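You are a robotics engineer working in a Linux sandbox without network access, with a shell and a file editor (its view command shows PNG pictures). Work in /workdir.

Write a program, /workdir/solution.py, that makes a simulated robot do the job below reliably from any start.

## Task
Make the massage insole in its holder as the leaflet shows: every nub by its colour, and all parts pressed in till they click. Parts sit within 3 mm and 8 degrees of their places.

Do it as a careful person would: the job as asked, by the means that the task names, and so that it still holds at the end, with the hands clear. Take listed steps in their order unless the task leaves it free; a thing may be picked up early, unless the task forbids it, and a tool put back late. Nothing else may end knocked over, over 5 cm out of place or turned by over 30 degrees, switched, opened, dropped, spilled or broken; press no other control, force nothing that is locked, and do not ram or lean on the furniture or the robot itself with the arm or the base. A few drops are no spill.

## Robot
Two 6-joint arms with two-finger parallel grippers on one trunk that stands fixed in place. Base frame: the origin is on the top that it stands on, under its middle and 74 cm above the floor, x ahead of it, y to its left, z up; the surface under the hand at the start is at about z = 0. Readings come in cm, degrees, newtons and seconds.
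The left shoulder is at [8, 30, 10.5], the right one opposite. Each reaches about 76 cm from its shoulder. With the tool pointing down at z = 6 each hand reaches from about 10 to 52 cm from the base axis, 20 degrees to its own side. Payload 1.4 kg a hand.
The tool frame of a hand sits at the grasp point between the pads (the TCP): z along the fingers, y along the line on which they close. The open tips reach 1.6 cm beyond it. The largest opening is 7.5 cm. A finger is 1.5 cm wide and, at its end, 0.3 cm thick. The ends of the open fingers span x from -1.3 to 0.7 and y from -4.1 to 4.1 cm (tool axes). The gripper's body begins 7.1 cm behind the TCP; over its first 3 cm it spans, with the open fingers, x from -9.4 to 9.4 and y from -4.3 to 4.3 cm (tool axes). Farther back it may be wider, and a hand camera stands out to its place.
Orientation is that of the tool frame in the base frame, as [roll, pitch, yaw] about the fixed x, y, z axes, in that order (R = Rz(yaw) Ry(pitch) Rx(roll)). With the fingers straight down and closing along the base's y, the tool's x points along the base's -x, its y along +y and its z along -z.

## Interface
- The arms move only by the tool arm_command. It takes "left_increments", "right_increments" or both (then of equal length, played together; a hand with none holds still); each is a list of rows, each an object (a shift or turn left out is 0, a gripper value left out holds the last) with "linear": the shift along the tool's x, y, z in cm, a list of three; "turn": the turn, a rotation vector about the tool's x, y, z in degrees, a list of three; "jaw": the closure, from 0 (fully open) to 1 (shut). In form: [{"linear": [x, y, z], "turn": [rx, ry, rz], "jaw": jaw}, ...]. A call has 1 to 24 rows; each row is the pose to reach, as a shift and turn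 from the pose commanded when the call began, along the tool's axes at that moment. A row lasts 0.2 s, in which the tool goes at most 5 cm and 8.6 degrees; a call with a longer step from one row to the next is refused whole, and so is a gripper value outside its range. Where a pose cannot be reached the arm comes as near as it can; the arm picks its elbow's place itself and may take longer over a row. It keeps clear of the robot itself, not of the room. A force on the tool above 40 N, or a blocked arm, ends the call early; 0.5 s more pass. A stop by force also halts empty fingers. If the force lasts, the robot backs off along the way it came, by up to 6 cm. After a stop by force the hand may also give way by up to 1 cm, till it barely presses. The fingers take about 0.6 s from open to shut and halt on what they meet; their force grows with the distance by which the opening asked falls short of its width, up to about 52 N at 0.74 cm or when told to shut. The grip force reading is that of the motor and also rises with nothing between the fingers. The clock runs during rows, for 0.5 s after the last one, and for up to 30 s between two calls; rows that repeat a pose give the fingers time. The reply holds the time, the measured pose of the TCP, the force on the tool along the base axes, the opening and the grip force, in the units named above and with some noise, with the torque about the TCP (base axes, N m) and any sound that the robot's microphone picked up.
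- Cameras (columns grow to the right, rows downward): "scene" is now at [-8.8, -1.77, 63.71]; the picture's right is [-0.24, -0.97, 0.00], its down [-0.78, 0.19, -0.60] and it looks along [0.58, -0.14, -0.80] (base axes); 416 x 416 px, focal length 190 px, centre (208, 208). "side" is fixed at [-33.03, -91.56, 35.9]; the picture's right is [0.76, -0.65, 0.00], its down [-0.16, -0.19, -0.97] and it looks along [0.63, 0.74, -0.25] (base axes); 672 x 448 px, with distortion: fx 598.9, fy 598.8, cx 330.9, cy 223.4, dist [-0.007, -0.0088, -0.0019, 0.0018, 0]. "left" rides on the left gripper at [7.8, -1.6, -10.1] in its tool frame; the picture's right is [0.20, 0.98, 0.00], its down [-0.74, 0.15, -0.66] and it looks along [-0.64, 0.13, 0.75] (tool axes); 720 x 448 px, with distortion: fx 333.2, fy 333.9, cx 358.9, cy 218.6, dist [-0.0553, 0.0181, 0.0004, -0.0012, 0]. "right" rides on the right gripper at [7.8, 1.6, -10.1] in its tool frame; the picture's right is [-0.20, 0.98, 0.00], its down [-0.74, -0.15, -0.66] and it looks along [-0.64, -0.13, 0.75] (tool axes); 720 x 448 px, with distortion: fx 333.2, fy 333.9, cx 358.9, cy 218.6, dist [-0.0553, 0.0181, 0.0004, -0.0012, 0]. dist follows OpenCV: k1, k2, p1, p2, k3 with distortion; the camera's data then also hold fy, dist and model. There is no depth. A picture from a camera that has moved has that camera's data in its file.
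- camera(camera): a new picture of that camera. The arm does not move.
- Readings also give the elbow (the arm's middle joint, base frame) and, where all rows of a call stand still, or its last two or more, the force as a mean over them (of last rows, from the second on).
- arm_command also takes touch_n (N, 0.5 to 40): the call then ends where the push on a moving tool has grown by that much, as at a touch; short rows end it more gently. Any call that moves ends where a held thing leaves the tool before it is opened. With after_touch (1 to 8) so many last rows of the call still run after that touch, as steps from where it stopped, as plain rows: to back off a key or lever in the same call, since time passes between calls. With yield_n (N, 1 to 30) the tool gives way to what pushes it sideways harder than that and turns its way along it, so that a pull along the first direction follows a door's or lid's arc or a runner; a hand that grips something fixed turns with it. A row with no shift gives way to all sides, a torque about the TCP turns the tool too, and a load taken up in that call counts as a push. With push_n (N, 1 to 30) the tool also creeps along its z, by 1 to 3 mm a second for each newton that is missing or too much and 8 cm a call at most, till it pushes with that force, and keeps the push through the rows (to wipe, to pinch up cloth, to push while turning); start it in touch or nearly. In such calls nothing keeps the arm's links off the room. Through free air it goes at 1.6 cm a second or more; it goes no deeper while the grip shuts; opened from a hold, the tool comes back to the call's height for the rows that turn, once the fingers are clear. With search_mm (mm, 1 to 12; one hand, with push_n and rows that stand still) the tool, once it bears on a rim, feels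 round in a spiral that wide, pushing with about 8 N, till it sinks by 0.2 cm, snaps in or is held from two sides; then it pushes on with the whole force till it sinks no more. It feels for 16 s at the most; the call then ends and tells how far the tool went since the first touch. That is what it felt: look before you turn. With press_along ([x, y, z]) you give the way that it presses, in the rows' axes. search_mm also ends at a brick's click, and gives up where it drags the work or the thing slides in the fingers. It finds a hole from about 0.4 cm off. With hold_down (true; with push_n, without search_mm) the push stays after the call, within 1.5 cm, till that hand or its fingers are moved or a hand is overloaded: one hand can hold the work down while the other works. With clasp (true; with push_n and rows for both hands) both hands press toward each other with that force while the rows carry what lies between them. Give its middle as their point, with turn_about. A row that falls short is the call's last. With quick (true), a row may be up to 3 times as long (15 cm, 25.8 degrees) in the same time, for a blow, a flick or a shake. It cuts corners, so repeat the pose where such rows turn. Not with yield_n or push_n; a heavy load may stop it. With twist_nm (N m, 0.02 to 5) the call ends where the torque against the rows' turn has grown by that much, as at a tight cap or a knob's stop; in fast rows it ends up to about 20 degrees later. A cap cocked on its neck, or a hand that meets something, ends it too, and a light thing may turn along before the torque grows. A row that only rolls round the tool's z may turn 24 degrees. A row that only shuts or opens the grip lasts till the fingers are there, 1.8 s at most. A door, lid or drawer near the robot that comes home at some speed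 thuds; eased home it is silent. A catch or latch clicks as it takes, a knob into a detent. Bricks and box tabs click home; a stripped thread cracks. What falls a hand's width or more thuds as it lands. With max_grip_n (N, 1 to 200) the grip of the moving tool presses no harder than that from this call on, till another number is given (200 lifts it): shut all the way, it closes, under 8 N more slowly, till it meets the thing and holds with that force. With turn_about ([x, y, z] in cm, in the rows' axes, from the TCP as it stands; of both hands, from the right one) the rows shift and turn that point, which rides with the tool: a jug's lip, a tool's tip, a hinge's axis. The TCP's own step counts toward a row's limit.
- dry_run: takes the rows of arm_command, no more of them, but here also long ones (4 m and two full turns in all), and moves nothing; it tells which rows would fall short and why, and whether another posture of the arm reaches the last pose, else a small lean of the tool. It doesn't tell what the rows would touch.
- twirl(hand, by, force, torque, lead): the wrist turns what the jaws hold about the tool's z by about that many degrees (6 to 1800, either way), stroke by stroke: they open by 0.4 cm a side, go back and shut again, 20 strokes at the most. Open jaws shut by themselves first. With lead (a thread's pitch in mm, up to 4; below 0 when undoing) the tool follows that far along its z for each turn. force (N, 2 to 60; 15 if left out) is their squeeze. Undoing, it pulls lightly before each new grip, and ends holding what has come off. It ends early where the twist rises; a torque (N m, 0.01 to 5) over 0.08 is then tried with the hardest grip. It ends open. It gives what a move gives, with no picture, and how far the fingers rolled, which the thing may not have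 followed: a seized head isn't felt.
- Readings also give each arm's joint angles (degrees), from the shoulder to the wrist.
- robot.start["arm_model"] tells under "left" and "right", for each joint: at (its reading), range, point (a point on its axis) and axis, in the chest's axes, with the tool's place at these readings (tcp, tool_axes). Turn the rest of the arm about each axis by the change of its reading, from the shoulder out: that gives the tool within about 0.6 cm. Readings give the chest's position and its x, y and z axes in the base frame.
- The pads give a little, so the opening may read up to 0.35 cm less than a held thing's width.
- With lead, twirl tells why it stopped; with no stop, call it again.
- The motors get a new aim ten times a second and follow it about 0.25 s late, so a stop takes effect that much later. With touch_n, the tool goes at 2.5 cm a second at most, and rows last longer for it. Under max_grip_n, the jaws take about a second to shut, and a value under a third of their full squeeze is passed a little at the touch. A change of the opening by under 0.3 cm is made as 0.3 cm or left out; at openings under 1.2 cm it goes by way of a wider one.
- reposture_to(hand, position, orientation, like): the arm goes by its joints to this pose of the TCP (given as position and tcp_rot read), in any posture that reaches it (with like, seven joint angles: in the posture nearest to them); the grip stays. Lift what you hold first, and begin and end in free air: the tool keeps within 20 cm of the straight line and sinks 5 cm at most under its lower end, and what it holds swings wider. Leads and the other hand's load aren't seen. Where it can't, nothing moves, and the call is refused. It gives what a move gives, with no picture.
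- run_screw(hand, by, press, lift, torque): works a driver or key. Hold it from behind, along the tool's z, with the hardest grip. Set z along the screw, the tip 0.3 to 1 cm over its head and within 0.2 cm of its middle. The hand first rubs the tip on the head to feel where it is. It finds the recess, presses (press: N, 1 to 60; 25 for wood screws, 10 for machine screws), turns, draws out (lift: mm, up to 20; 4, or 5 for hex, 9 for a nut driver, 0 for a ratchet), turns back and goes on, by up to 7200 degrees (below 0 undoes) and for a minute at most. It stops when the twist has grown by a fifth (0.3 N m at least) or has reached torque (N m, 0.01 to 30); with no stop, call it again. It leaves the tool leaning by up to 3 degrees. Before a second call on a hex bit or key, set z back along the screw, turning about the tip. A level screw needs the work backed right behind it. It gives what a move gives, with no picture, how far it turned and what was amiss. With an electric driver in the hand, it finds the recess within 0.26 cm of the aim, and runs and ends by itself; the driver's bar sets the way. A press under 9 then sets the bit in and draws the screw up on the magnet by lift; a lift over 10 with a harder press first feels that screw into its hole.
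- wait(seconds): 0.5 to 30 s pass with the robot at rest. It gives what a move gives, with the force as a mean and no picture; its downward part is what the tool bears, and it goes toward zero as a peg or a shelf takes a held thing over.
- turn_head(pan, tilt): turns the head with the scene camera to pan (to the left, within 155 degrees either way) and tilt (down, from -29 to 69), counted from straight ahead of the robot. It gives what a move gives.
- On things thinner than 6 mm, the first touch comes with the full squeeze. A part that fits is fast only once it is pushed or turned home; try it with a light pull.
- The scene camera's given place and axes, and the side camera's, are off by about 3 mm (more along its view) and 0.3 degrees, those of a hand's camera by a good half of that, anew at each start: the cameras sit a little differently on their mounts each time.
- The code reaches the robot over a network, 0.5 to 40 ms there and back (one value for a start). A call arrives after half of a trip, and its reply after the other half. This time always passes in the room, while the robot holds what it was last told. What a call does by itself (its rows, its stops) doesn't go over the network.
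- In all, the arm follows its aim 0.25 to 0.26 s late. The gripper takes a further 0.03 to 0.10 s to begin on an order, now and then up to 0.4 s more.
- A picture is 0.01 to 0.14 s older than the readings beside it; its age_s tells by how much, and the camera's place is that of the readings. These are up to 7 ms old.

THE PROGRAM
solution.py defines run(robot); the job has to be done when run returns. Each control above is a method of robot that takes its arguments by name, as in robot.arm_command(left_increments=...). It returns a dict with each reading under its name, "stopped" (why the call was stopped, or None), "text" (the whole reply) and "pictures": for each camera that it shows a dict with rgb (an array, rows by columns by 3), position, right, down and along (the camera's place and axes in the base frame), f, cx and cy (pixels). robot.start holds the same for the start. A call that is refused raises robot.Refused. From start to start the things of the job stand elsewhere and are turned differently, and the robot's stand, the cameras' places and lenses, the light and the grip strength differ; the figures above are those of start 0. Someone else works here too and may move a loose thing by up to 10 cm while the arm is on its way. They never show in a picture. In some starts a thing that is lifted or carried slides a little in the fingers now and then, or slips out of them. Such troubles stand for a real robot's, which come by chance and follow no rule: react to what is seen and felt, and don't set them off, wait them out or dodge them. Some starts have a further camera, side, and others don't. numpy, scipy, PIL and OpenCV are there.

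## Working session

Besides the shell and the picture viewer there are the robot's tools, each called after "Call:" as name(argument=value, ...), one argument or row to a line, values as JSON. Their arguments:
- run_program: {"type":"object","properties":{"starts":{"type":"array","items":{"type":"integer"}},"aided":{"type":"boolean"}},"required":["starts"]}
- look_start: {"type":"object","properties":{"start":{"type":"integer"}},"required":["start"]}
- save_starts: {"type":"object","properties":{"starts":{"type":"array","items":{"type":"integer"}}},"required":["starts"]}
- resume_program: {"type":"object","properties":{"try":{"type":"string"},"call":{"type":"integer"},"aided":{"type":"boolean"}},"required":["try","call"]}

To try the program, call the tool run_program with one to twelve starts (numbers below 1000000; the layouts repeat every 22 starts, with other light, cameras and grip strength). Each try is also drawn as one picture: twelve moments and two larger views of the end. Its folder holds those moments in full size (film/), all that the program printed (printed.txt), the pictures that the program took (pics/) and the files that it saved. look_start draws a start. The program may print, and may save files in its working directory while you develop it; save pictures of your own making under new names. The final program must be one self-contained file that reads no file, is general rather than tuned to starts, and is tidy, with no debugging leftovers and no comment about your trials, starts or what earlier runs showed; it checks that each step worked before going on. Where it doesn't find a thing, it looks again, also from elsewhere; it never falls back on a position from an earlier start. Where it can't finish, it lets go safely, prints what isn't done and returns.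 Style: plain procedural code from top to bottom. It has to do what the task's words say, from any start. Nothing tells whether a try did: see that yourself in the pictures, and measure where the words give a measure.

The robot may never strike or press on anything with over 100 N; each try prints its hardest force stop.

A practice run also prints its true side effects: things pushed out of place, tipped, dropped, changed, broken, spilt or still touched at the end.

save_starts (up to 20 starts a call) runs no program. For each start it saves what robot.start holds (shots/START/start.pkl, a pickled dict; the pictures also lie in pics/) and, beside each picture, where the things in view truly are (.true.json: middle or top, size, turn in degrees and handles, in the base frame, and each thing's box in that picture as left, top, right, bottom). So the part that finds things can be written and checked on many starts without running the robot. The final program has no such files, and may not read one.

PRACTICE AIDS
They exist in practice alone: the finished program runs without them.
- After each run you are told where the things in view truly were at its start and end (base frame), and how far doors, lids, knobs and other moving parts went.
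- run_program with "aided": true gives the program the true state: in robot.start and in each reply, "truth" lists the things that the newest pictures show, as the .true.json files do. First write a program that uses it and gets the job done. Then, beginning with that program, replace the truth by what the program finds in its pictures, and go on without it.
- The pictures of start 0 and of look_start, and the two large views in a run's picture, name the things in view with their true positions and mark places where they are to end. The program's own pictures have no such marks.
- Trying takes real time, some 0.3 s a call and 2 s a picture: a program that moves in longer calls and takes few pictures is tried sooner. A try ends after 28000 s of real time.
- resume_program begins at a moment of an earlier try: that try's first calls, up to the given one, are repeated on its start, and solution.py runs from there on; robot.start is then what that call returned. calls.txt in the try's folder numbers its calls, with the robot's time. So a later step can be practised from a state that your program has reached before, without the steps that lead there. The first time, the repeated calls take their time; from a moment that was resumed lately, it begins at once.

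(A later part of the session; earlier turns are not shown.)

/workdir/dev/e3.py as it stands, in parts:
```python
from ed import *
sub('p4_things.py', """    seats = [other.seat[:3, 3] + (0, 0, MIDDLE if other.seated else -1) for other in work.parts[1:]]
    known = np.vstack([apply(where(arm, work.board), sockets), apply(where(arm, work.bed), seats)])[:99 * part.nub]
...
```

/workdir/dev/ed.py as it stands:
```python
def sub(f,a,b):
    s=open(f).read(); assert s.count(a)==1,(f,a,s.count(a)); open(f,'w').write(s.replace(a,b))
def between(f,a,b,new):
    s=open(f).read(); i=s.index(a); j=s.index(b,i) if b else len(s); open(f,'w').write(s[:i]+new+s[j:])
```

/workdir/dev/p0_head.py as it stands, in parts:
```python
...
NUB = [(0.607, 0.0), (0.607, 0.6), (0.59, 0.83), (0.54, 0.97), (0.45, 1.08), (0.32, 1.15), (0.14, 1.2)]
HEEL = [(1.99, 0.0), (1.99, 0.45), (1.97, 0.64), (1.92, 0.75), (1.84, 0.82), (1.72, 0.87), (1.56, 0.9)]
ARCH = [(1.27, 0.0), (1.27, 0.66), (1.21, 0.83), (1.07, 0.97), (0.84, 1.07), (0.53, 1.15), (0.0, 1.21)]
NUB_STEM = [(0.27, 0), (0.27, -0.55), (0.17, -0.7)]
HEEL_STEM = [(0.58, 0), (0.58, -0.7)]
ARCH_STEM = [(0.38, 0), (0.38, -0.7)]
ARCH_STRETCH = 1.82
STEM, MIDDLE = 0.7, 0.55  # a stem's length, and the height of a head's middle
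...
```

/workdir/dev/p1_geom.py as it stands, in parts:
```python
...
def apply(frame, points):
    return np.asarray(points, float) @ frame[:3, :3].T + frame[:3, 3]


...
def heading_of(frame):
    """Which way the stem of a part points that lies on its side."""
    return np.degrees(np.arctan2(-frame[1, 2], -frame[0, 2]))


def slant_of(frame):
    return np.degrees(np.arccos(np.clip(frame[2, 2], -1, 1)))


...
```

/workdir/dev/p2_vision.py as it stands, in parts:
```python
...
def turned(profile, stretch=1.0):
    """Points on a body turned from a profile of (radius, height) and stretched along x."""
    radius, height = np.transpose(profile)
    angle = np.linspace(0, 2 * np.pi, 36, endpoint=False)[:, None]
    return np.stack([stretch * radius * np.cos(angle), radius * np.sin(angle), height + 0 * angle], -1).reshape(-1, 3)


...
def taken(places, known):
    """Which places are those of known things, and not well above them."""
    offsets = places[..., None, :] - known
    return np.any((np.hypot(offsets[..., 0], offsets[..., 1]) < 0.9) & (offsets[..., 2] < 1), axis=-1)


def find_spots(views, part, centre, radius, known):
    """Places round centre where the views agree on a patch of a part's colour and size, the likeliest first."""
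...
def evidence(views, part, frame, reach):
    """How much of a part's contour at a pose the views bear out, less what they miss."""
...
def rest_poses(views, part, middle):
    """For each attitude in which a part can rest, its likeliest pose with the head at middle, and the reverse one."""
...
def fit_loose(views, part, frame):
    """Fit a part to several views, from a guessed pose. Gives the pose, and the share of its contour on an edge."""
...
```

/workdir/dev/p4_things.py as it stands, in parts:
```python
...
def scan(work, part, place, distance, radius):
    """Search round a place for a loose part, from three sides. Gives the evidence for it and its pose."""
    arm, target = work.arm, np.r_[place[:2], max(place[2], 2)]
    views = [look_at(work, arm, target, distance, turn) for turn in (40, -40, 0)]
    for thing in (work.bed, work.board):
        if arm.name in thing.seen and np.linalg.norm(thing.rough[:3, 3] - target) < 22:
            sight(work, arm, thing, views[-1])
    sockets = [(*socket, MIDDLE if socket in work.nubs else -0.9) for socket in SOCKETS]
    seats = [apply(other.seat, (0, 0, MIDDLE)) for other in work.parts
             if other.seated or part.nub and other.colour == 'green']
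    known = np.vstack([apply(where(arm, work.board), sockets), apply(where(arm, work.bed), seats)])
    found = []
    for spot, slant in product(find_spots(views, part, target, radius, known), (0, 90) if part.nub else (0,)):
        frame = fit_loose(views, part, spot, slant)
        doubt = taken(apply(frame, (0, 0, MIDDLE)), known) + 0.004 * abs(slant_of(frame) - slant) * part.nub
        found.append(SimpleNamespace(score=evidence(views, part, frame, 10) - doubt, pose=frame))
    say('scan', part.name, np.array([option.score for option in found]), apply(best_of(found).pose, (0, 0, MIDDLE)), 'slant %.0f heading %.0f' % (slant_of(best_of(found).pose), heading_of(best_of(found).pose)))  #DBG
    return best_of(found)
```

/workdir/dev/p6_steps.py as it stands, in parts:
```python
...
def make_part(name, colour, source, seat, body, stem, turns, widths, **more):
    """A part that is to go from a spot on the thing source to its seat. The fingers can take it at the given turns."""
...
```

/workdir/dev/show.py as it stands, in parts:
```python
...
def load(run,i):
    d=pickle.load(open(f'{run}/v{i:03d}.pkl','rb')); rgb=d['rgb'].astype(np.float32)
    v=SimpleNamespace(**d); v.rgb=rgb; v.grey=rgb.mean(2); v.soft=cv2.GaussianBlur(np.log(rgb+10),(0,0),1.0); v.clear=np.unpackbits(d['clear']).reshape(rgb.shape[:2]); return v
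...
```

```bash
cd /workdir/dev; cat > /tmp/e.py <<'EOF'
from ed import *
sub('p4_things.py','''    for spot, slant in product(find_spots(views, part, target, radius, known), (0, 90) if part.nub else (0,)):
        frame = fit_loose(views, part, spot, slant)
        doubt = taken(apply(frame, (0, 0, MIDDLE)), known) + 0.004 * abs(slant_of(frame) - slant) * part.nub
        found.append(SimpleNamespace(score=evidence(views, part, frame, 10) - doubt, pose=frame))
''','''    for spot in find_spots(views, part, target, radius, known):
        for guess in rest_poses(views, part, spot):
            frame, share = fit_loose(views, part, guess)
            doubt = 0.003 * abs(slant_of(frame) - slant_of(guess)) + 0.1 * (1 - share)
            doubt += taken(apply(frame, (0, 0, MIDDLE)), known)
            found.append(SimpleNamespace(score=evidence(views, part, frame, 10) - doubt, pose=frame))
''')
EOF
PYTHONPATH=. python3 /tmp/e.py
cat > d10.py <<'EOF'
from show import *
import re, multiprocessing as mp
def mk(name):
    if 'arch' in name: p=make_part(name,'orange',None,(0,0,0),turned(ARCH,ARCH_STRETCH),turned(ARCH_STEM,4),[0],1,attitudes=[(0,0,0),(34,0,0),(90,0,0)])
    elif 'heel' in name: p=make_part(name,'green',None,(0,0,0),turned(HEEL),turned(HEEL_STEM),[0],1,attitudes=[(0,0,0),(0,28,0)])
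    else: p=make_part(name,name.split()[0],None,(0,0,0),turned(NUB),turned(NUB_STEM),[0],1,attitudes=[(0,0,0),(0,90,0)])
    return p
cases=[]
for run in sorted(glob.glob('/workdir/runs/02[1247]*')):
    looks=[]
    for l in open(run+'/log.txt'):
        if l.startswith('LOOK'): looks.append(int(l.split()[1]))
        m=re.match(r'scan (\w+ \w+) \[([^\]]*)\] \[([^\]]*)\] slant (\S+) heading (\S+)',l)
        if m and re.search(sys.argv[1],m[1]): cases.append((run,looks[-3:],m[1],max(map(float,m[2].split())),np.array(m[3].split(),float),float(m[4]),float(m[5])))
def one(c):
    run,idx,name,sc,mid,sl,hd=c
    views=[load(run,i) for i in idx]; part=mk(name); out=[]
    for spot in find_spots(views,part,mid,1.0,np.zeros((1,3)))[:1]:
        for guess in rest_poses(views,part,spot):
            frame,share=fit_loose(views,part,guess)
            doubt=0.003*abs(slant_of(frame)-slant_of(guess))+0.1*(1-share)
            out.append((evidence(views,part,frame,10)-doubt,share,slant_of(frame),heading_of(frame),apply(frame,(0,0,MIDDLE))))
    out.sort(key=lambda o:-o[0])
    return '%s %s %s old %.2f s%.0f h%.0f | '%(run[-11:],idx[0],name[:4],sc,sl,hd)+' | '.join('%.2f %.2f s%.0f h%.0f'%o[:4] for o in out[:3])+' d %s'%(out[0][4]-mid)
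cv2.setNumThreads(1)
with mp.Pool(4) as p:
    for s in p.map(one,cases): print(s)
EOF
nproc; time python3 d10.py 'heel|arch'
```

```text
2
/021_start3 25 heel old 0.48 s4 h58 | 0.47 1.00 s4 h52 | 0.42 0.97 s9 h-22 | 0.41 1.00 s4 h72 d [ 0.    0.   -0.01]
/021_start3 28 heel old 0.50 s3 h129 | 0.50 1.00 s2 h160 | 0.48 1.00 s21 h-8 | 0.44 1.00 s5 h109 d [0.   0.01 0.  ]
/021_start3 38 heel old 0.50 s18 h113 | 0.47 0.98 s18 h113 | 0.45 0.98 s17 h113 | 0.19 0.55 s23 h-64 d [-0.    0.   -0.01]
/021_start3 41 heel old 0.48 s18 h113 | 0.45 0.95 s18 h114 | 0.43 0.94 s18 h114 | 0.41 0.77 s31 h-36 d [-0.  0. -0.]
/021_start3 51 arch old 0.32 s7 h116 | 0.27 0.94 s29 h-92 | 0.26 0.92 s8 h130 | 0.20 0.92 s19 h101 d [ 0.11  0.02 -0.27]
/021_start3 54 arch old 0.33 s3 h-119 | 0.31 0.94 s3 h-118 | 0.29 0.94 s27 h-92 | 0.25 0.93 s19 h102 d [0. 0. 0.]
/022_start0 56 heel old 0.45 s3 h-23 | 0.44 0.95 s3 h-26 | 0.38 0.96 s4 h-20 | 0.38 0.95 s3 h-28 d [-0.01 -0.01  0.03]
/022_start0 59 heel old 0.47 s6 h-101 | 0.46 1.00 s6 h-101 | 0.45 0.96 s20 h16 | 0.41 1.00 s6 h-104 d [-0.    0.   -0.01]
/022_start0 69 arch old 0.15 s4 h134 | 0.14 0.99 s4 h132 | 0.09 0.98 s19 h54 | 0.07 0.98 s8 h-169 d [ 0.01  0.   -0.02]
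/022_start0 72 arch old 0.16 s3 h-166 | 0.16 1.00 s5 h108 | 0.14 1.00 s22 h46 | 0.11 1.00 s14 h-154 d [ 0.   -0.03  0.06]
/022_start0 76 arch old 0.21 s6 h129 | 0.19 0.94 s6 h128 | 0.16 0.92 s24 h55 | 0.13 0.94 s13 h-165 d [ 0.02 -0.01 -0.04]
/022_start0 79 arch old 0.17 s8 h160 | 0.16 0.99 s7 h128 | 0.15 0.99 s24 h54 | 0.13 0.99 s14 h-157 d [-0.02 -0.02  0.04]
/022_start0 83 arch old 0.21 s7 h133 | 0.19 0.96 s6 h138 | 0.16 0.93 s26 h55 | 0.14 0.94 s11 h-171 d [-0.    0.    0.01]
/022_start0 86 arch old 0.18 s5 h109 | 0.17 0.98 s6 h161 | 0.15 0.98 s27 h48 | 0.12 0.97 s15 h-153 d [ 0.02  0.01 -0.02]
/022_start0 90 arch old 0.20 s8 h123 | 0.17 0.94 s8 h129 | 0.15 0.93 s26 h57 | 0.14 0.95 s13 h-165 d [ 0.01 -0.   -0.02]
/022_start0 93 arch old 0.17 s6 h116 | 0.16 1.00 s6 h116 | 0.14 0.98 s22 h55 | 0.12 1.00 s14 h-155 d [-0.  0. -0.]
/022_start0 97 arch old 0.22 s6 h113 | 0.20 0.96 s6 h127 | 0.18 0.93 s25 h54 | 0.15 0.96 s12 h-168 d [-0.03  0.02  0.09]
/022_start0 100 arch old 0.16 s5 h114 | 0.17 0.98 s5 h116 | 0.15 0.98 s26 h48 | 0.12 0.99 s15 h-155 d [ 0.    0.   -0.01]
/022_start0 104 arch old 0.19 s8 h113 | 0.16 0.94 s8 h129 | 0.15 0.92 s20 h60 | 0.13 0.94 s11 h-170 d [-0.02  0.02  0.08]
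/022_start0 107 arch old 0.18 s8 h121 | 0.17 1.00 s7 h121 | 0.15 0.99 s23 h53 | 0.13 0.99 s15 h-158 d [-0. -0.  0.]
/022_start0 111 arch old 0.20 s8 h133 | 0.17 0.94 s8 h133 | 0.16 0.92 s27 h53 | 0.14 0.93 s12 h-168 d [-0.02  0.01  0.05]
/022_start0 114 arch old 0.17 s8 h129 | 0.17 0.99 s5 h114 | 0.16 0.99 s26 h49 | 0.12 0.99 s12 h-144 d [-0.    0.   -0.11]
/022_start0 118 arch old 0.21 s7 h134 | 0.18 0.96 s7 h134 | 0.17 0.91 s23 h53 | 0.14 0.96 s11 h-167 d [-0. -0.  0.]
/022_start0 121 arch old 0.15 s7 h123 | 0.15 1.00 s6 h116 | 0.14 0.99 s23 h51 | 0.11 1.00 s13 h-155 d [-0.01  0.01 -0.01]
/022_start0 125 arch old 0.21 s6 h113 | 0.20 0.94 s6 h122 | 0.16 0.92 s23 h56 | 0.14 0.94 s12 h-164 d [-0.02  0.01  0.06]
/022_start0 128 arch old 0.19 s7 h126 | 0.17 1.00 s7 h126 | 0.16 0.99 s23 h54 | 0.13 0.99 s15 h-159 d [-0. -0. -0.]
/022_start3 22 heel old 0.48 s4 h38 | 0.47 1.00 s4 h40 | 0.43 1.00 s11 h-24 | 0.41 1.00 s4 h57 d [-0.    0.    0.01]
/022_start3 25 heel old 0.50 s0 h143 | 0.50 1.00 s3 h103 | 0.48 1.00 s20 h-2 | 0.44 1.00 s6 h96 d [ 0.   -0.01  0.  ]
/022_start3 37 arch old 0.33 s1 h-12 | 0.32 0.93 s1 h54 | 0.28 0.94 s28 h-94 | 0.23 0.92 s19 h89 d [-0. -0.  0.]
/022_start3 40 arch old 0.33 s2 h-112 | 0.32 0.94 s1 h-127 | 0.28 0.91 s24 h-96 | 0.25 0.93 s19 h95 d [-0. -0.  0.]
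024_start30 29 arch old 0.25 s2 h55 | 0.24 0.96 s2 h57 | 0.24 0.95 s32 h86 | 0.15 0.98 s2 h-59 d [ 0.01 -0.   -0.01]
024_start30 32 arch old 0.23 s4 h116 | 0.22 0.98 s1 h133 | 0.18 0.95 s27 h94 | 0.14 0.91 s17 h-99 d [ 0.04  0.03 -0.07]
027_start10 20 heel old 0.44 s38 h-89 | 0.40 0.92 s30 h-93 | 0.40 0.96 s38 h-89 | 0.32 0.94 s38 h-89 d [ 0.02 -0.07 -0.02]
027_start10 23 heel old 0.43 s37 h-91 | 0.40 0.96 s39 h-91 | 0.39 0.95 s32 h-88 | 0.31 0.97 s37 h-90 d [-0.01  0.    0.01]
027_start11 20 heel old 0.54 s6 h120 | 0.52 0.96 s31 h49 | 0.51 0.96 s7 h98 | 0.47 0.97 s7 h101 d [ 0.04  0.11 -0.54]
027_start11 23 heel old 0.53 s4 h129 | 0.51 0.99 s5 h116 | 0.50 0.99 s20 h28 | 0.46 0.99 s7 h137 d [-0.01 -0.01  0.  ]
027_start11 33 arch old 0.35 s3 h-89 | 0.34 0.99 s3 h-80 | 0.32 0.98 s31 h-89 | 0.24 0.99 s0 h49 d [ 0.02 -0.01 -0.04]
027_start11 36 arch old 0.35 s2 h-138 | 0.34 0.99 s2 h-128 | 0.31 0.94 s27 h-97 | 0.29 0.96 s17 h88 d [-0.   -0.   -0.01]
027_start14 44 heel old 0.46 s25 h18 | 0.45 0.94 s25 h18 | 0.38 0.94 s25 h18 | 0.17 0.46 s13 h-57 d [-0.    0.    0.01]
027_start14 47 heel old 0.44 s25 h19 | 0.43 0.93 s25 h19 | 0.43 0.93 s25 h19 | 0.36 0.94 s25 h19 d [-0. -0.  0.]
027_start14 52 heel old 0.47 s44 h-88 | 0.43 0.99 s38 h-87 | 0.42 1.00 s45 h-87 | 0.34 1.00 s44 h-88 d [ 0.03 -0.08 -0.07]
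027_start14 55 heel old 0.45 s40 h-87 | 0.42 0.99 s45 h-88 | 0.33 1.00 s41 h-87 | 0.32 0.78 s21 h-77 d [-0.02  0.04  0.04]
027_start17 23 heel old 0.48 s0 h103 | 0.48 0.99 s0 h57 | 0.40 0.99 s0 h61 | 0.40 0.99 s0 h57 d [ 0.   -0.01 -0.03]
027_start17 26 heel old 0.48 s0 h-12 | 0.48 0.98 s0 h-27 | 0.39 0.98 s0 h-16 | 0.39 0.98 s0 h-9 d [-0. -0. -0.]
027_start17 36 arch old 0.26 s32 h-88 | 0.26 1.00 s34 h-89 | 0.17 0.99 s26 h-89 | 0.14 0.84 s10 h99 d [-0.07 -0.01  0.16]
027_start17 39 arch old 0.25 s3 h-170 | 0.25 1.00 s34 h-90 | 0.19 0.86 s13 h64 | 0.12 0.91 s40 h84 d [ 0.01  0.09 -0.14]
027_start17 43 arch old 0.25 s9 h135 | 0.25 1.00 s34 h-90 | 0.20 0.94 s8 h100 | 0.14 0.94 s4 h103 d [ 0.14 -0.01 -0.48]
027_start17 46 arch old 0.25 s2 h96 | 0.26 1.00 s33 h-90 | 0.20 0.87 s11 h68 | 0.13 0.90 s39 h84 d [ 0.    0.11 -0.04]
027_start17 50 arch old 0.24 s2 h171 | 0.26 1.00 s34 h-90 | 0.22 0.92 s5 h108 | 0.14 0.97 s3 h105 d [-0.03  0.08 -0.04]
027_start17 53 arch old 0.24 s7 h60 | 0.26 1.00 s34 h-90 | 0.20 0.86 s10 h61 | 0.13 0.91 s40 h84 d [-0.01  0.11  0.07]
027_start17 57 arch old 0.24 s4 h157 | 0.26 1.00 s34 h-89 | 0.21 0.89 s6 h109 | 0.14 0.90 s5 h109 d [ 0.05  0.05 -0.23]
027_start17 60 arch old 0.24 s1 h164 | 0.25 1.00 s34 h-91 | 0.22 0.87 s3 h52 | 0.11 0.87 s40 h93 d [-0.    0.1  -0.03]
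027_start17 64 arch old 0.24 s3 h175 | 0.25 1.00 s34 h-90 | 0.22 0.98 s5 h100 | 0.14 0.94 s5 h107 d [ 0.01  0.06 -0.15]
027_start17 67 arch old 0.25 s3 h169 | 0.26 1.00 s34 h-90 | 0.21 0.93 s8 h33 | 0.13 0.91 s39 h86 d [ 0.    0.09 -0.13]
027_start17 71 arch old 0.25 s4 h149 | 0.26 1.00 s34 h-90 | 0.21 0.92 s7 h108 | 0.15 0.91 s6 h114 d [ 0.01  0.05 -0.17]
027_start17 74 arch old 0.24 s9 h64 | 0.26 1.00 s34 h-91 | 0.21 0.91 s9 h61 | 0.13 0.89 s38 h86 d [-0.    0.15  0.13]
027_start17 78 arch old 0.25 s4 h179 | 0.26 1.00 s35 h-91 | 0.23 0.88 s3 h140 | 0.15 0.91 s5 h119 d [ 0.03  0.08 -0.13]
027_start17 81 arch old 0.24 s8 h61 | 0.26 1.00 s34 h-91 | 0.21 0.92 s7 h60 | 0.13 0.91 s38 h89 d [0.   0.14 0.11]
027_start17 85 arch old 0.25 s4 h-156 | 0.26 1.00 s34 h-90 | 0.22 0.91 s5 h111 | 0.15 0.91 s6 h108 d [ 0.01  0.05 -0.17]
027_start17 88 arch old 0.25 s5 h60 | 0.25 1.00 s34 h-90 | 0.21 0.94 s6 h52 | 0.12 0.91 s39 h88 d [-0.    0.1   0.01]
027_start17 92 arch old 0.24 s4 h148 | 0.26 0.99 s34 h-89 | 0.22 0.96 s4 h111 | 0.14 0.94 s3 h113 d [ 0.03  0.06 -0.19]
027_start17 95 arch old 0.25 s4 h88 | 0.26 1.00 s34 h-91 | 0.22 0.94 s6 h36 | 0.13 0.91 s39 h88 d [-0.01  0.12 -0.02]
/027_start3 20 heel old 0.49 s3 h38 | 0.48 0.99 s3 h38 | 0.43 0.98 s9 h-15 | 0.42 0.99 s3 h62 d [-0.01  0.    0.  ]
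/027_start3 23 heel old 0.50 s2 h176 | 0.50 1.00 s2 h163 | 0.48 1.00 s19 h6 | 0.43 1.00 s4 h141 d [-0. -0.  0.]
/027_start3 32 arch old 0.27 s30 h-86 | 0.27 0.99 s33 h-90 | 0.18 0.99 s31 h-88 | 0.18 0.71 s25 h89 d [-0.17 -0.05  0.32]
/027_start3 35 arch old 0.20 s4 h157 | 0.22 1.00 s34 h-92 | 0.17 0.79 s3 h51 | 0.09 0.94 s45 h80 d [-0.03  0.09 -0.11]
/027_start3 39 arch old 0.08 s28 h-92 | 0.24 0.92 s94 h-94 | 0.03 0.53 s48 h-85 | 0.03 0.73 s60 h81 d [-0.74  0.04  1.  ]
/027_start3 42 arch old 0.19 s14 h53 | 0.23 0.97 s97 h-94 | 0.15 0.69 s30 h77 | 0.13 0.78 s11 h33 d [-0.1   0.25 -0.  ]
/027_start3 45 arch old 0.02 s6 h74 | 0.17 0.87 s94 h-93 | -0.00 0.72 s67 h-92 | -0.05 0.54 s62 h83 d [-0.81  0.23  2.57]
/027_start6 31 heel old 0.45 s1 h-84 | 0.45 0.99 s1 h-83 | 0.37 0.99 s1 h-88 | 0.37 0.99 s1 h-85 d [-0.  0. -0.]
/027_start6 34 heel old 0.45 s1 h-99 | 0.45 0.97 s1 h-97 | 0.37 0.97 s1 h-104 | 0.37 0.97 s1 h-97 d [-0.   -0.   -0.01]
/027_start6 45 arch old 0.31 s3 h-74 | 0.30 1.00 s2 h-75 | 0.29 0.96 s35 h-86 | 0.20 1.00 s2 h-73 d [-0.02  0.01  0.02]
/027_start6 48 arch old 0.30 s1 h-89 | 0.30 1.00 s1 h-117 | 0.28 0.85 s37 h-89 | 0.20 1.00 s1 h-126 d [-0.02  0.02  0.04]
/027_start9 30 heel old 0.49 s16 h-150 | 0.45 0.91 s16 h-150 | 0.45 0.90 s17 h-149 | 0.43 0.91 s17 h-149 d [-0.  0. -0.]
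/027_start9 33 heel old 0.50 s16 h-152 | 0.46 0.93 s16 h-145 | 0.46 0.94 s16 h-154 | 0.44 0.91 s16 h-152 d [ 0.01 -0.02 -0.09]
/027_start9 42 arch old 0.21 s1 h78 | 0.20 0.95 s1 h83 | 0.16 0.96 s30 h89 | 0.10 0.97 s2 h-85 d [-0.01 -0.    0.01]
/027_start9 45 arch old 0.19 s4 h-142 | 0.18 0.98 s4 h-142 | 0.14 0.94 s23 h90 | 0.12 0.93 s19 h-99 d [ 0. -0.  0.]
real	0m54.160s
user	1m43.019s
sys	0m2.527s
```

```bash
cd /workdir/dev; time python3 d10.py 'nub' | awk '{print}' | cut -c1-120
```

```text
/021_start0 11 blac old 0.59 s90 h-155 | 0.58 0.93 s90 h-155 | 0.46 0.90 s15 h-144 | 0.44 0.91 s63 h24 d [ 0.    0.01 -0
/021_start0 14 blac old 0.51 s88 h-155 | 0.50 0.87 s88 h-155 | 0.46 0.82 s12 h-138 | 0.36 0.66 s87 h27 d [-0.02 -0.01  0
/021_start0 20 blac old 0.44 s91 h-27 | 0.43 0.92 s91 h-27 | 0.27 0.82 s19 h108 | 0.25 0.77 s86 h150 d [-0.  0. -0.]
/021_start0 23 blac old 0.38 s91 h-26 | 0.37 0.90 s91 h-26 | 0.25 0.87 s19 h135 | 0.16 0.65 s99 h155 d [-0.01 -0.    0. 
/021_start0 30 blac old 0.49 s93 h1 | 0.48 0.96 s93 h1 | 0.35 0.91 s17 h157 | 0.34 0.76 s99 h-177 d [-0.01 -0.01  0.04]
/021_start0 33 blac old 0.52 s93 h2 | 0.50 0.98 s93 h2 | 0.31 0.89 s22 h174 | 0.22 0.73 s103 h-178 d [-0.   -0.    0.01]
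/021_start0 42 blac old 0.67 s90 h59 | 0.65 0.86 s90 h60 | 0.38 0.83 s17 h-87 | 0.35 0.72 s97 h-127 d [-0.   -0.    0.02
/021_start0 45 blac old 0.65 s93 h57 | 0.63 0.89 s93 h57 | 0.43 0.84 s12 h-79 | 0.29 0.57 s89 h-125 d [ 0.01 -0.   -0.01
/021_start0 51 blac old 0.50 s94 h3 | 0.49 0.96 s94 h3 | 0.35 0.89 s17 h156 | 0.34 0.76 s100 h-177 d [-0.02 -0.01  0.06]
/021_start0 54 blac old 0.52 s93 h4 | 0.51 0.98 s93 h4 | 0.31 0.90 s21 h179 | 0.22 0.71 s105 h-175 d [ 0. -0. -0.]
/021_start0 58 blac old 0.51 s94 h3 | 0.49 0.96 s94 h3 | 0.36 0.90 s17 h163 | 0.34 0.72 s95 h-177 d [ 0. -0.  0.]
/021_start0 61 blac old 0.51 s94 h4 | 0.50 0.98 s94 h4 | 0.30 0.91 s23 h176 | 0.19 0.46 s96 h-175 d [ 0. -0. -0.]
/021_start0 70 blac old 0.62 s90 h-21 | 0.61 0.87 s90 h-21 | 0.40 0.86 s19 h125 | 0.32 0.67 s80 h160 d [ 0.  0. -0.]
/021_start0 73 blac old 0.59 s95 h-16 | 0.57 0.89 s94 h-16 | 0.40 0.87 s22 h150 | 0.31 0.71 s104 h165 d [ 0.    0.01 -0.
/021_start0 79 blac old 0.49 s95 h4 | 0.47 0.96 s95 h4 | 0.36 0.80 s95 h-174 | 0.35 0.90 s16 h160 d [ 0.  0. -0.]
/021_start0 82 blac old 0.49 s94 h5 | 0.48 0.97 s94 h5 | 0.29 0.89 s23 h179 | 0.18 0.47 s94 h-177 d [ 0.01  0.   -0.01]
/021_start0 86 blac old 0.51 s93 h4 | 0.49 0.94 s93 h4 | 0.36 0.90 s17 h163 | 0.34 0.76 s94 h-176 d [-0.  0. -0.]
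/021_start0 89 blac old 0.50 s94 h5 | 0.48 0.97 s94 h5 | 0.31 0.88 s22 h-179 | 0.19 0.47 s97 h-175 d [-0.01  0.    0.  ]
/021_start3 15 blac old 0.58 s5 h83 | 0.57 1.00 s5 h82 | 0.47 0.86 s108 h-149 | 0.45 0.84 s75 h29 d [0. 0. 0.]
/021_start3 18 blac old 0.58 s2 h111 | 0.57 1.00 s2 h84 | 0.40 0.63 s83 h-167 | 0.30 0.54 s106 h15 d [-0.02 -0.03  0.08]
/021_start3 60 blac old 0.58 s92 h-166 | 0.57 0.95 s91 h-166 | 0.44 0.94 s20 h158 | 0.44 0.87 s78 h21 d [-0.  0. -0.]
/021_start3 63 blac old 0.59 s90 h-166 | 0.57 0.81 s87 h-165 | 0.37 0.76 s72 h18 | 0.32 0.56 s25 h-145 d [-0.04 -0.07 -0
/021_start3 69 blac old 0.46 s90 h-15 | 0.44 0.88 s93 h-15 | 0.35 0.72 s88 h165 | 0.29 0.81 s23 h97 d [-0.06 -0.06  0.14
/021_start3 72 blac old 0.46 s92 h-14 | 0.45 0.91 s92 h-14 | 0.30 0.91 s26 h129 | 0.27 0.71 s97 h172 d [-0. -0. -0.]
/021_start3 76 blac old 0.47 s91 h-16 | 0.46 0.88 s91 h-16 | 0.35 0.75 s90 h166 | 0.29 0.81 s24 h98 d [ 0. -0. -0.]
/021_start3 79 blac old 0.46 s94 h-13 | 0.44 0.89 s94 h-13 | 0.27 0.84 s21 h118 | 0.26 0.64 s91 h167 d [-0.   -0.   -0.0
/021_start3 83 blac old 0.46 s94 h-16 | 0.44 0.88 s94 h-16 | 0.36 0.77 s85 h168 | 0.29 0.82 s24 h101 d [ 0.    0.01 -0. 
/021_start3 86 blac old 0.44 s94 h-14 | 0.43 0.91 s94 h-14 | 0.28 0.74 s102 h173 | 0.28 0.87 s16 h78 d [-0.01  0.    0.0
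/021_start3 90 blac old 0.45 s93 h-17 | 0.43 0.88 s93 h-17 | 0.35 0.72 s84 h167 | 0.28 0.77 s19 h101 d [ 0.   -0.   -0.0
/021_start3 93 blac old 0.46 s93 h-14 | 0.44 0.89 s94 h-14 | 0.27 0.73 s91 h168 | 0.25 0.80 s18 h111 d [-0.02 -0.01  0.0
/021_start3 97 blac old 0.45 s95 h-16 | 0.43 0.89 s95 h-17 | 0.29 0.71 s104 h173 | 0.28 0.78 s23 h108 d [ 0.    0.   -0.
/021_start3 100 blac old 0.44 s95 h-14 | 0.42 0.90 s95 h-14 | 0.29 0.87 s22 h121 | 0.25 0.67 s98 h169 d [ 0. -0. -0.]
/021_start3 104 blac old 0.48 s95 h-17 | 0.45 0.88 s94 h-17 | 0.35 0.73 s89 h167 | 0.27 0.82 s24 h99 d [-0.  0. -0.]
/021_start3 107 blac old 0.45 s94 h-14 | 0.43 0.93 s94 h-14 | 0.28 0.87 s17 h66 | 0.25 0.76 s93 h172 d [-0.    0.    0.0
/021_start3 111 blac old 0.44 s92 h-16 | 0.42 0.85 s93 h-17 | 0.35 0.75 s90 h167 | 0.27 0.82 s24 h100 d [-0.01 -0.01  0.
/021_start3 114 blac old 0.47 s93 h-14 | 0.46 0.93 s94 h-14 | 0.31 0.87 s23 h123 | 0.29 0.71 s93 h169 d [-0.   -0.01  0.
/021_start3 118 blac old 0.47 s95 h-17 | 0.44 0.87 s95 h-17 | 0.36 0.74 s84 h165 | 0.28 0.80 s25 h104 d [ 0.    0.01 -0.
/021_start3 121 blac old 0.45 s94 h-15 | 0.43 0.90 s94 h-15 | 0.28 0.88 s15 h80 | 0.27 0.73 s87 h166 d [ 0. -0.  0.]
/022_start0 16 blac old 0.57 s87 h-117 | 0.55 0.92 s87 h-117 | 0.41 0.91 s19 h-71 | 0.36 0.88 s64 h56 d [ 0.01  0.01 -0.
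/022_start0 19 blac old 0.44 s14 h-75 | 0.48 0.81 s90 h-118 | 0.41 0.82 s14 h-75 | 0.30 0.61 s95 h63 d [ 0.05 -0.11 -0.5
/022_start0 27 blac old 0.62 s90 h-141 | 0.62 0.99 s90 h-141 | 0.37 0.87 s23 h-132 | 0.32 0.64 s70 h47 d [ 0. -0.  0.]
/022_start0 30 blac old 0.69 s89 h-141 | 0.69 1.00 s89 h-141 | 0.41 0.82 s14 h-128 | 0.31 0.48 s91 h40 d [ 0. -0. -0.]
/022_start0 35 blac old 0.40 s91 h-28 | 0.40 0.91 s91 h-28 | 0.26 0.74 s90 h151 | 0.26 0.85 s20 h105 d [-0.   -0.    0.0
/022_start0 38 blac old 0.40 s92 h-27 | 0.39 0.93 s92 h-27 | 0.24 0.90 s21 h133 | 0.14 0.65 s99 h153 d [-0.  0.  0.]
/022_start0 43 blac old 0.52 s96 h3 | 0.50 0.98 s96 h3 | 0.36 0.90 s17 h158 | 0.36 0.76 s94 h-178 d [-0.02 -0.01  0.05]
/022_start0 46 blac old 0.50 s93 h3 | 0.49 0.98 s93 h3 | 0.30 0.89 s22 h176 | 0.20 0.46 s104 h-176 d [ 0.    0.   -0.01]
/022_start3 12 blac old 0.58 s4 h77 | 0.57 1.00 s4 h78 | 0.47 0.85 s109 h-149 | 0.46 0.81 s75 h30 d [ 0. -0.  0.]
/022_start3 15 blac old 0.58 s3 h77 | 0.58 1.00 s2 h91 | 0.39 0.61 s86 h-172 | 0.35 0.57 s97 h5 d [ 0.03  0.03 -0.09]
/022_start3 46 blac old 0.58 s5 h61 | 0.57 1.00 s5 h62 | 0.47 0.82 s79 h21 | 0.47 0.84 s105 h-157 d [-0.   -0.    0.01]
/022_start3 49 blac old 0.59 s2 h89 | 0.58 1.00 s2 h93 | 0.42 0.81 s68 h20 | 0.39 0.79 s115 h-160 d [-0.  0. -0.]
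/022_start3 56 blac old 0.36 s27 h-43 | 0.28 0.72 s111 h113 | 0.26 0.75 s67 h-64 | 0.25 0.70 s27 h-44 d [ 0.07 -0.09 -0.
/022_start3 59 blac old 0.31 s81 h-66 | 0.21 0.51 s80 h1 | 0.20 0.49 s88 h174 | 0.17 0.48 s21 h-80 d [-0.11  0.15  0.24]
/022_start3 63 blac old 0.36 s29 h-56 | 0.26 0.60 s70 h-30 | 0.25 0.61 s108 h147 | 0.23 0.61 s29 h-60 d [-0.1   0.19  0.
/022_start3 66 blac old 0.26 s79 h5 | 0.22 0.56 s89 h174 | 0.19 0.51 s79 h5 | 0.16 0.44 s24 h-73 d [0.   0.19 0.19]
/022_start3 69 blac old 0.39 s29 h-61 | 0.31 0.64 s74 h-71 | 0.29 0.62 s108 h110 | 0.27 0.65 s30 h-61 d [ 0.    0.08 -0.
/022_start3 72 blac old 0.26 s18 h-58 | 0.18 0.47 s77 h3 | 0.18 0.49 s22 h-68 | 0.17 0.47 s91 h174 d [-0.01  0.19  0.08]
/024_start8 42 blac old 0.25 s81 h59 | 0.22 0.65 s79 h57 | 0.14 0.47 s102 h-151 | 0.01 0.44 s8 h-7 d [ 0.01  0.01 -0.01]
/024_start8 45 blac old 0.57 s92 h14 | 0.57 0.95 s92 h14 | 0.43 0.84 s99 h-171 | 0.33 0.73 s23 h-88 d [0. 0. 0.]
/024_start8 48 blac old 0.63 s92 h15 | 0.61 0.96 s91 h14 | 0.32 0.70 s86 h-163 | 0.31 0.78 s17 h-94 d [-0.   -0.01 -0.01
/024_start8 53 blac old 0.56 s94 h-3 | 0.56 0.98 s94 h-3 | 0.41 0.75 s89 h176 | 0.37 0.90 s15 h-154 d [0. 0. 0.]
/024_start8 56 blac old 0.58 s93 h-3 | 0.58 0.99 s93 h-3 | 0.35 0.87 s18 h-173 | 0.30 0.80 s111 h175 d [-0.  0.  0.]
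/024_start8 77 blac old 0.53 s3 h-32 | 0.54 0.96 s3 h-29 | 0.43 0.82 s110 h138 | 0.42 0.82 s74 h-41 d [-0.01  0.01  0.01
/024_start8 80 blac old 0.56 s1 h-54 | 0.56 0.98 s1 h-40 | 0.37 0.60 s89 h-172 | 0.37 0.80 s68 h-1 d [-0.02  0.    0.02]
/024_start8 94 blue old -0.00 s0 h-180 | -0.10 0.05 s90 h-1 | -0.10 0.00 s90 h-180 | -0.10 0.00 s0 h-2 d [-1.24 -0.99 -0
/024_start8 97 blue old 0.54 s84 h45 | 0.55 1.00 s84 h45 | 0.52 0.97 s103 h-138 | 0.50 0.96 s15 h23 d [-0.   -0.01 -0.  
/024_start8 100 blue old 0.70 s91 h47 | 0.71 1.00 s91 h47 | 0.45 0.90 s14 h-124 | 0.31 0.61 s90 h-134 d [-0.    0.   -0.
/024_start8 105 blue old 0.58 s91 h-5 | 0.57 0.96 s90 h-4 | 0.36 0.71 s101 h-178 | 0.36 0.80 s26 h85 d [-0.25 -0.06  0.2
/024_start8 108 blue old 0.60 s91 h-4 | 0.60 0.96 s91 h-3 | 0.29 0.82 s25 h95 | 0.27 0.67 s104 h-177 d [ 0.   -0.06  0.0
/024_start8 134 blue old 0.54 s4 h70 | 0.54 1.00 s4 h70 | 0.41 0.81 s73 h50 | 0.39 0.81 s111 h-129 d [0. 0. 0.]
/024_start8 137 blue old 0.55 s2 h159 | 0.55 1.00 s2 h86 | 0.36 0.81 s68 h21 | 0.31 0.66 s114 h-143 d [-0.25  0.13  0.18
/024_start8 150 yell old 0.03 s2 h157 | -0.04 0.20 s4 h135 | -0.04 0.23 s87 h-4 | -0.06 0.31 s89 h-179 d [ 0.73  0.53 -1
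/024_start8 153 yell old 0.50 s82 h75 | 0.48 0.75 s81 h73 | 0.42 0.69 s107 h-115 | 0.31 0.54 s21 h5 d [ 0.28  0.11 -0.18
/024_start8 156 yell old 0.58 s92 h86 | 0.58 0.98 s88 h84 | 0.31 0.81 s22 h-27 | 0.22 0.61 s89 h-95 d [ 0.   -0.02  0.  
/024_start8 161 yell old 0.65 s90 h-4 | 0.65 0.99 s90 h-4 | 0.45 0.73 s100 h-179 | 0.43 0.82 s25 h88 d [ 0. -0. -0.]
/024_start8 164 yell old 0.67 s90 h-4 | 0.66 0.98 s90 h-4 | 0.40 0.81 s23 h92 | 0.39 0.69 s103 h-176 d [ 0.01  0.01 -0. 
027_start11 63 blue old 0.62 s91 h-115 | 0.62 1.00 s91 h-115 | 0.52 0.83 s82 h66 | 0.44 0.78 s16 h-72 d [-0. -0.  0.]
027_start11 66 blue old 0.64 s89 h-114 | 0.64 1.00 s89 h-114 | 0.40 0.75 s76 h64 | 0.31 0.80 s27 h-114 d [ 0.   -0.    0
027_start11 71 blue old 0.60 s90 h-62 | 0.58 0.89 s94 h-66 | 0.35 0.67 s87 h114 | 0.33 0.77 s28 h27 d [-0.32 -0.11  0.34
027_start11 74 blue old 0.60 s90 h-63 | 0.59 0.92 s91 h-64 | 0.27 0.70 s23 h42 | 0.26 0.65 s85 h112 d [-0.13 -0.    0.14
027_start11 79 blue old 0.59 s92 h-63 | 0.59 0.89 s92 h-63 | 0.35 0.66 s87 h113 | 0.33 0.79 s30 h31 d [0. 0. 0.]
027_start11 82 blue old 0.62 s91 h-62 | 0.59 0.91 s92 h-63 | 0.28 0.74 s26 h17 | 0.25 0.62 s85 h115 d [-0.17  0.02  0.11
027_start11 87 blue old 0.60 s90 h-61 | 0.57 0.88 s95 h-65 | 0.35 0.66 s87 h112 | 0.32 0.85 s34 h37 d [-0.36 -0.14  0.39
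027_start11 90 blue old 0.61 s91 h-61 | 0.59 0.93 s92 h-62 | 0.27 0.71 s25 h17 | 0.25 0.63 s85 h117 d [-0.16  0.    0.06
027_start11 95 blue old 0.61 s90 h-46 | 0.60 0.91 s91 h-47 | 0.34 0.69 s83 h125 | 0.28 0.85 s36 h51 d [ 0.01  0.01 -0.02
027_start11 98 blue old 0.62 s89 h-45 | 0.62 0.96 s89 h-45 | 0.27 0.79 s33 h54 | 0.24 0.55 s96 h131 d [-0.  0. -0.]
027_start11 103 blue old 0.61 s89 h-45 | 0.60 0.92 s92 h-47 | 0.32 0.64 s82 h123 | 0.31 0.87 s37 h37 d [-0.02 -0.04  0.0
027_start11 106 blue old 0.62 s88 h-45 | 0.61 0.94 s89 h-45 | 0.27 0.78 s33 h51 | 0.22 0.63 s70 h122 d [ 0.    0.   -0.0
027_start11 111 blue old 0.61 s90 h-47 | 0.61 0.95 s92 h-48 | 0.34 0.66 s83 h127 | 0.32 0.89 s37 h35 d [-0.02 -0.03  0.0
027_start11 114 blue old 0.62 s89 h-46 | 0.61 0.95 s90 h-46 | 0.27 0.81 s34 h45 | 0.19 0.53 s101 h140 d [-0.02 -0.04  0.
027_start11 119 blue old 0.62 s91 h-46 | 0.61 0.95 s91 h-46 | 0.31 0.66 s80 h124 | 0.29 0.84 s37 h43 d [-0.01 -0.    0.0
027_start11 122 blue old 0.61 s89 h-45 | 0.61 0.94 s89 h-44 | 0.27 0.80 s33 h49 | 0.22 0.65 s70 h122 d [-0.05  0.06  0.0
027_start11 128 blue old 0.58 s88 h-0 | 0.57 0.98 s87 h1 | 0.36 0.72 s102 h-177 | 0.36 0.84 s25 h84 d [ 0.01  0.04 -0.05
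027_start11 131 blue old 0.61 s90 h-1 | 0.60 0.96 s89 h-1 | 0.31 0.84 s24 h93 | 0.31 0.70 s106 h-175 d [-0.11  0.05  0.0
027_start14 19 blac old 0.47 s85 h-73 | 0.46 0.82 s85 h-73 | 0.23 0.71 s20 h19 | 0.22 0.67 s104 h114 d [-0.  0. -0.]
027_start14 22 blac old 0.41 s90 h-73 | 0.39 0.86 s89 h-73 | 0.23 0.81 s20 h83 | 0.10 0.58 s94 h109 d [ 0.02 -0.01 -0.06
027_start14 27 blac old 0.38 s92 h3 | 0.36 0.88 s93 h3 | 0.33 0.85 s10 h158 | 0.32 0.70 s97 h-175 d [-0.02 -0.01  0.06]
027_start14 30 blac old 0.51 s88 h-1 | 0.49 0.85 s89 h-1 | 0.45 0.73 s91 h-179 | 0.41 0.65 s13 h-42 d [ 0.1   0.05 -0.08
027_start14 33 blac old 0.44 s94 h1 | 0.44 0.97 s94 h1 | 0.29 0.88 s22 h174 | 0.24 0.78 s105 h-177 d [ 0.    0.01 -0.  ]
027_start16 17 blac old 0.63 s90 h-165 | 0.63 0.99 s90 h-165 | 0.48 0.84 s13 h169 | 0.45 0.87 s79 h18 d [ 0.01  0.01 -0.
027_start16 20 blac old 0.63 s89 h-165 | 0.63 0.97 s89 h-165 | 0.42 0.69 s14 h173 | 0.39 0.76 s68 h20 d [-0.   -0.01  0.
027_start16 25 blac old 0.46 s88 h-69 | 0.45 0.88 s87 h-69 | 0.26 0.63 s9 h-126 | 0.26 0.63 s89 h111 d [ 0.    0.01 -0.0
027_start16 28 blac old 0.45 s90 h-69 | 0.44 0.85 s90 h-69 | 0.19 0.58 s8 h-57 | 0.15 0.56 s91 h114 d [-0.    0.   -0.01
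027_start16 33 blac old 0.46 s87 h-71 | 0.42 0.53 s90 h-71 | 0.27 0.53 s21 h-15 | 0.22 0.57 s82 h106 d [-0.09 -0.22  0.1
027_start16 36 blac old 0.44 s91 h-74 | 0.43 0.74 s91 h-73 | 0.22 0.69 s5 h-53 | 0.12 0.63 s82 h100 d [-0. -0.  0.]
027_start16 41 blac old 0.48 s89 h-71 | 0.46 0.88 s89 h-71 | 0.30 0.61 s4 h99 | 0.21 0.72 s86 h103 d [ 0.    0.   -0.01]
027_start16 44 blac old 0.46 s91 h-72 | 0.45 0.87 s90 h-71 | 0.22 0.69 s19 h-18 | 0.12 0.61 s82 h104 d [-0.01  0.    0. 
027_start16 49 blac old 0.50 s89 h-70 | 0.49 0.88 s88 h-70 | 0.27 0.73 s13 h-6 | 0.24 0.77 s83 h107 d [ 0.05  0.06 -0.1 
027_start16 52 blac old 0.46 s89 h-70 | 0.44 0.85 s89 h-70 | 0.16 0.57 s7 h-161 | 0.15 0.59 s87 h106 d [ 0.01  0.02 -0.0
027_start16 57 blac old 0.47 s93 h-73 | 0.45 0.81 s94 h-73 | 0.29 0.66 s6 h-100 | 0.20 0.58 s94 h107 d [-0.  0. -0.]
027_start16 60 blac old 0.43 s94 h-73 | 0.41 0.79 s94 h-73 | 0.21 0.59 s7 h109 | 0.16 0.57 s94 h110 d [ 0.  0. -0.]
027_start16 65 blac old 0.48 s88 h-69 | 0.44 0.81 s93 h-73 | 0.31 0.66 s5 h-172 | 0.23 0.63 s78 h98 d [ 0.23  0.07 -0.38
027_start16 68 blac old 0.46 s91 h-71 | 0.44 0.81 s91 h-71 | 0.23 0.65 s7 h178 | 0.13 0.59 s77 h100 d [ 0.23 -0.02 -0.38
027_start16 73 blac old 0.47 s89 h-54 | 0.29 0.47 s99 h-50 | 0.22 0.46 s95 h117 | 0.17 0.45 s7 h-111 d [-0.21 -0.67 -0.2
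027_start16 76 blac old 0.46 s89 h-55 | 0.07 0.39 s92 h115 | 0.05 0.29 s6 h55 | 0.03 0.39 s96 h-44 d [-0.32 -0.83  0.43]
027_start16 81 blac old 0.47 s88 h-55 | 0.33 0.55 s93 h-47 | 0.21 0.48 s99 h117 | 0.21 0.51 s14 h77 d [ 0.38 -0.63 -0.29
027_start16 84 blac old 0.46 s91 h-55 | 0.43 0.71 s91 h-55 | 0.13 0.52 s84 h128 | 0.10 0.47 s19 h48 d [-0.   -0.    0.01
/027_start6 16 blac old 0.51 s2 h173 | 0.50 1.00 s2 h178 | 0.35 0.85 s75 h-13 | 0.33 0.75 s103 h-176 d [ 0.    0.   -0.0
/027_start6 19 blac old 0.41 s1 h69 | 0.42 1.00 s1 h82 | 0.17 0.63 s101 h17 | 0.08 0.51 s84 h-157 d [ 0.01  0.   -0.03]
/027_start6 91 yell old 0.55 s88 h19 | 0.55 0.98 s88 h19 | 0.40 0.87 s115 h-166 | 0.39 0.81 s9 h-77 d [-0.01  0.    0.01
/027_start6 94 yell old 0.59 s90 h21 | 0.59 0.99 s90 h21 | 0.39 0.93 s13 h-112 | 0.29 0.69 s87 h-157 d [-0.  0. -0.]
/027_start6 102 yell old 0.64 s88 h7 | 0.64 1.00 s88 h7 | 0.51 0.92 s10 h139 | 0.50 0.85 s112 h-171 d [-0.02 -0.01  0.05
/027_start6 105 yell old 0.69 s90 h7 | 0.69 1.00 s90 h7 | 0.44 0.86 s16 h180 | 0.35 0.64 s89 h-173 d [-0.01  0.    0.01]
/027_start6 131 yell old 0.54 s4 h-52 | 0.54 0.98 s5 h0 | 0.40 0.79 s71 h-10 | 0.38 0.76 s112 h168 d [-0.31  0.19  0.35]
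/027_start6 134 yell old 0.54 s1 h-17 | 0.54 0.99 s1 h-24 | 0.29 0.54 s100 h-33 | 0.22 0.50 s78 h151 d [ 0.   -0.01 -0.0
/027_start9 20 blac old 0.60 s1 h82 | 0.59 1.00 s2 h74 | 0.47 0.85 s70 h40 | 0.46 0.88 s112 h-142 d [-0.02 -0.04  0.07]
/027_start9 23 blac old 0.59 s1 h90 | 0.58 1.00 s2 h63 | 0.39 0.59 s88 h-168 | 0.37 0.58 s102 h16 d [-0.03 -0.03  0.07]
/027_start9 53 blac old 0.50 s90 h-3 | 0.48 0.74 s89 h-3 | 0.38 0.59 s93 h178 | 0.31 0.67 s18 h109 d [-0.09 -0.04  0.13]
/027_start9 56 blac old 0.50 s91 h-3 | 0.48 0.86 s91 h-3 | 0.31 0.70 s113 h-174 | 0.31 0.76 s21 h128 d [-0.    0.01 -0. 
/027_start9 61 blac old 0.49 s93 h2 | 0.48 0.93 s93 h2 | 0.27 0.71 s100 h-175 | 0.23 0.62 s12 h100 d [ 0.02  0.03 -0.05]
/027_start9 64 blac old 0.50 s89 h2 | 0.48 0.95 s92 h2 | 0.25 0.76 s104 h-173 | 0.20 0.76 s18 h101 d [0.02 0.02 0.  ]
/027_start9 82 blue old 0.61 s92 h-129 | 0.61 0.99 s92 h-129 | 0.49 0.88 s74 h47 | 0.47 0.85 s12 h-157 d [0.   0.01 0.  
/027_start9 85 blue old 0.64 s89 h-129 | 0.64 0.99 s89 h-129 | 0.41 0.84 s70 h48 | 0.33 0.75 s24 h-123 d [ 0.01  0.01 -0
/027_start9 90 blue old 0.61 s89 h-29 | 0.60 0.96 s89 h-28 | 0.31 0.87 s35 h76 | 0.30 0.68 s113 h166 d [-0. -0.  0.]
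/027_start9 93 blue old 0.61 s90 h-29 | 0.60 0.99 s91 h-29 | 0.29 0.87 s32 h61 | 0.24 0.59 s92 h152 d [ 0.01  0.01 -0.02
/027_start9 99 blue old 0.58 s88 h1 | 0.57 0.96 s89 h1 | 0.37 0.75 s104 h-174 | 0.36 0.87 s23 h93 d [ 0.06  0.09 -0.15]
/027_start9 102 blue old 0.60 s90 h0 | 0.60 1.00 s90 h0 | 0.32 0.79 s19 h90 | 0.29 0.68 s105 h-175 d [ 0.    0.   -0.01]
/027_start9 128 blue old 0.61 s93 h-119 | 0.61 0.99 s93 h-119 | 0.49 0.88 s74 h54 | 0.49 0.83 s8 h-124 d [-0.04 -0.03  0
/027_start9 131 blue old 0.64 s89 h-118 | 0.63 0.99 s89 h-118 | 0.38 0.75 s75 h61 | 0.31 0.81 s29 h-119 d [-0.14  0.06  
/027_start9 136 blue old 0.60 s90 h-29 | 0.60 0.96 s90 h-29 | 0.31 0.87 s35 h74 | 0.30 0.68 s116 h167 d [ 0. -0. -0.]
/027_start9 139 blue old 0.60 s90 h-29 | 0.59 0.99 s91 h-29 | 0.29 0.87 s32 h66 | 0.22 0.67 s114 h167 d [-0.11  0.06  0.
/027_start9 147 blue old 0.58 s88 h1 | 0.58 0.98 s89 h1 | 0.36 0.69 s104 h-172 | 0.35 0.92 s26 h95 d [ 0.03  0.05 -0.08]
/027_start9 150 blue old 0.61 s91 h-0 | 0.60 0.98 s91 h0 | 0.30 0.79 s19 h101 | 0.29 0.72 s110 h-173 d [-0.   -0.01  0.0
/027_start9 176 blue old 0.57 s8 h-160 | 0.58 1.00 s7 h-160 | 0.50 0.96 s75 h40 | 0.50 0.93 s95 h-148 d [-0.04 -0.03  0.
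/027_start9 179 blue old 0.56 s11 h-155 | 0.57 1.00 s12 h-153 | 0.40 0.83 s99 h-153 | 0.39 0.79 s74 h27 d [ 0.01  0.02 -
/027_start9 218 yell old 0.52 s9 h26 | 0.52 1.00 s8 h25 | 0.41 0.83 s79 h27 | 0.40 0.80 s103 h-158 d [ 0.01  0.01 -0.02]
/027_start9 221 yell old 0.55 s3 h-54 | 0.54 1.00 s3 h13 | 0.34 0.78 s75 h61 | 0.32 0.78 s110 h-120 d [-0.13 -0.03  0.17
/027_start9 237 yell old 0.54 s5 h-69 | 0.55 1.00 s5 h-71 | 0.48 0.97 s81 h39 | 0.46 0.90 s89 h-129 d [ 0. -0. -0.]
/027_start9 240 yell old 0.51 s12 h-102 | 0.53 0.97 s15 h-102 | 0.34 0.72 s91 h-135 | 0.34 0.78 s80 h30 d [ 0.02 -0.   -
/027_start9 254 yell old 0.58 s91 h-135 | 0.58 0.99 s90 h-134 | 0.49 0.90 s82 h44 | 0.42 0.75 s8 h109 d [ 0.04  0.03 -0.
/027_start9 257 yell old 0.59 s90 h-135 | 0.58 0.99 s90 h-135 | 0.39 0.83 s76 h42 | 0.28 0.62 s12 h-108 d [-0.02 -0.01  
real	1m16.987s
user	2m26.122s
sys	0m4.483s
```

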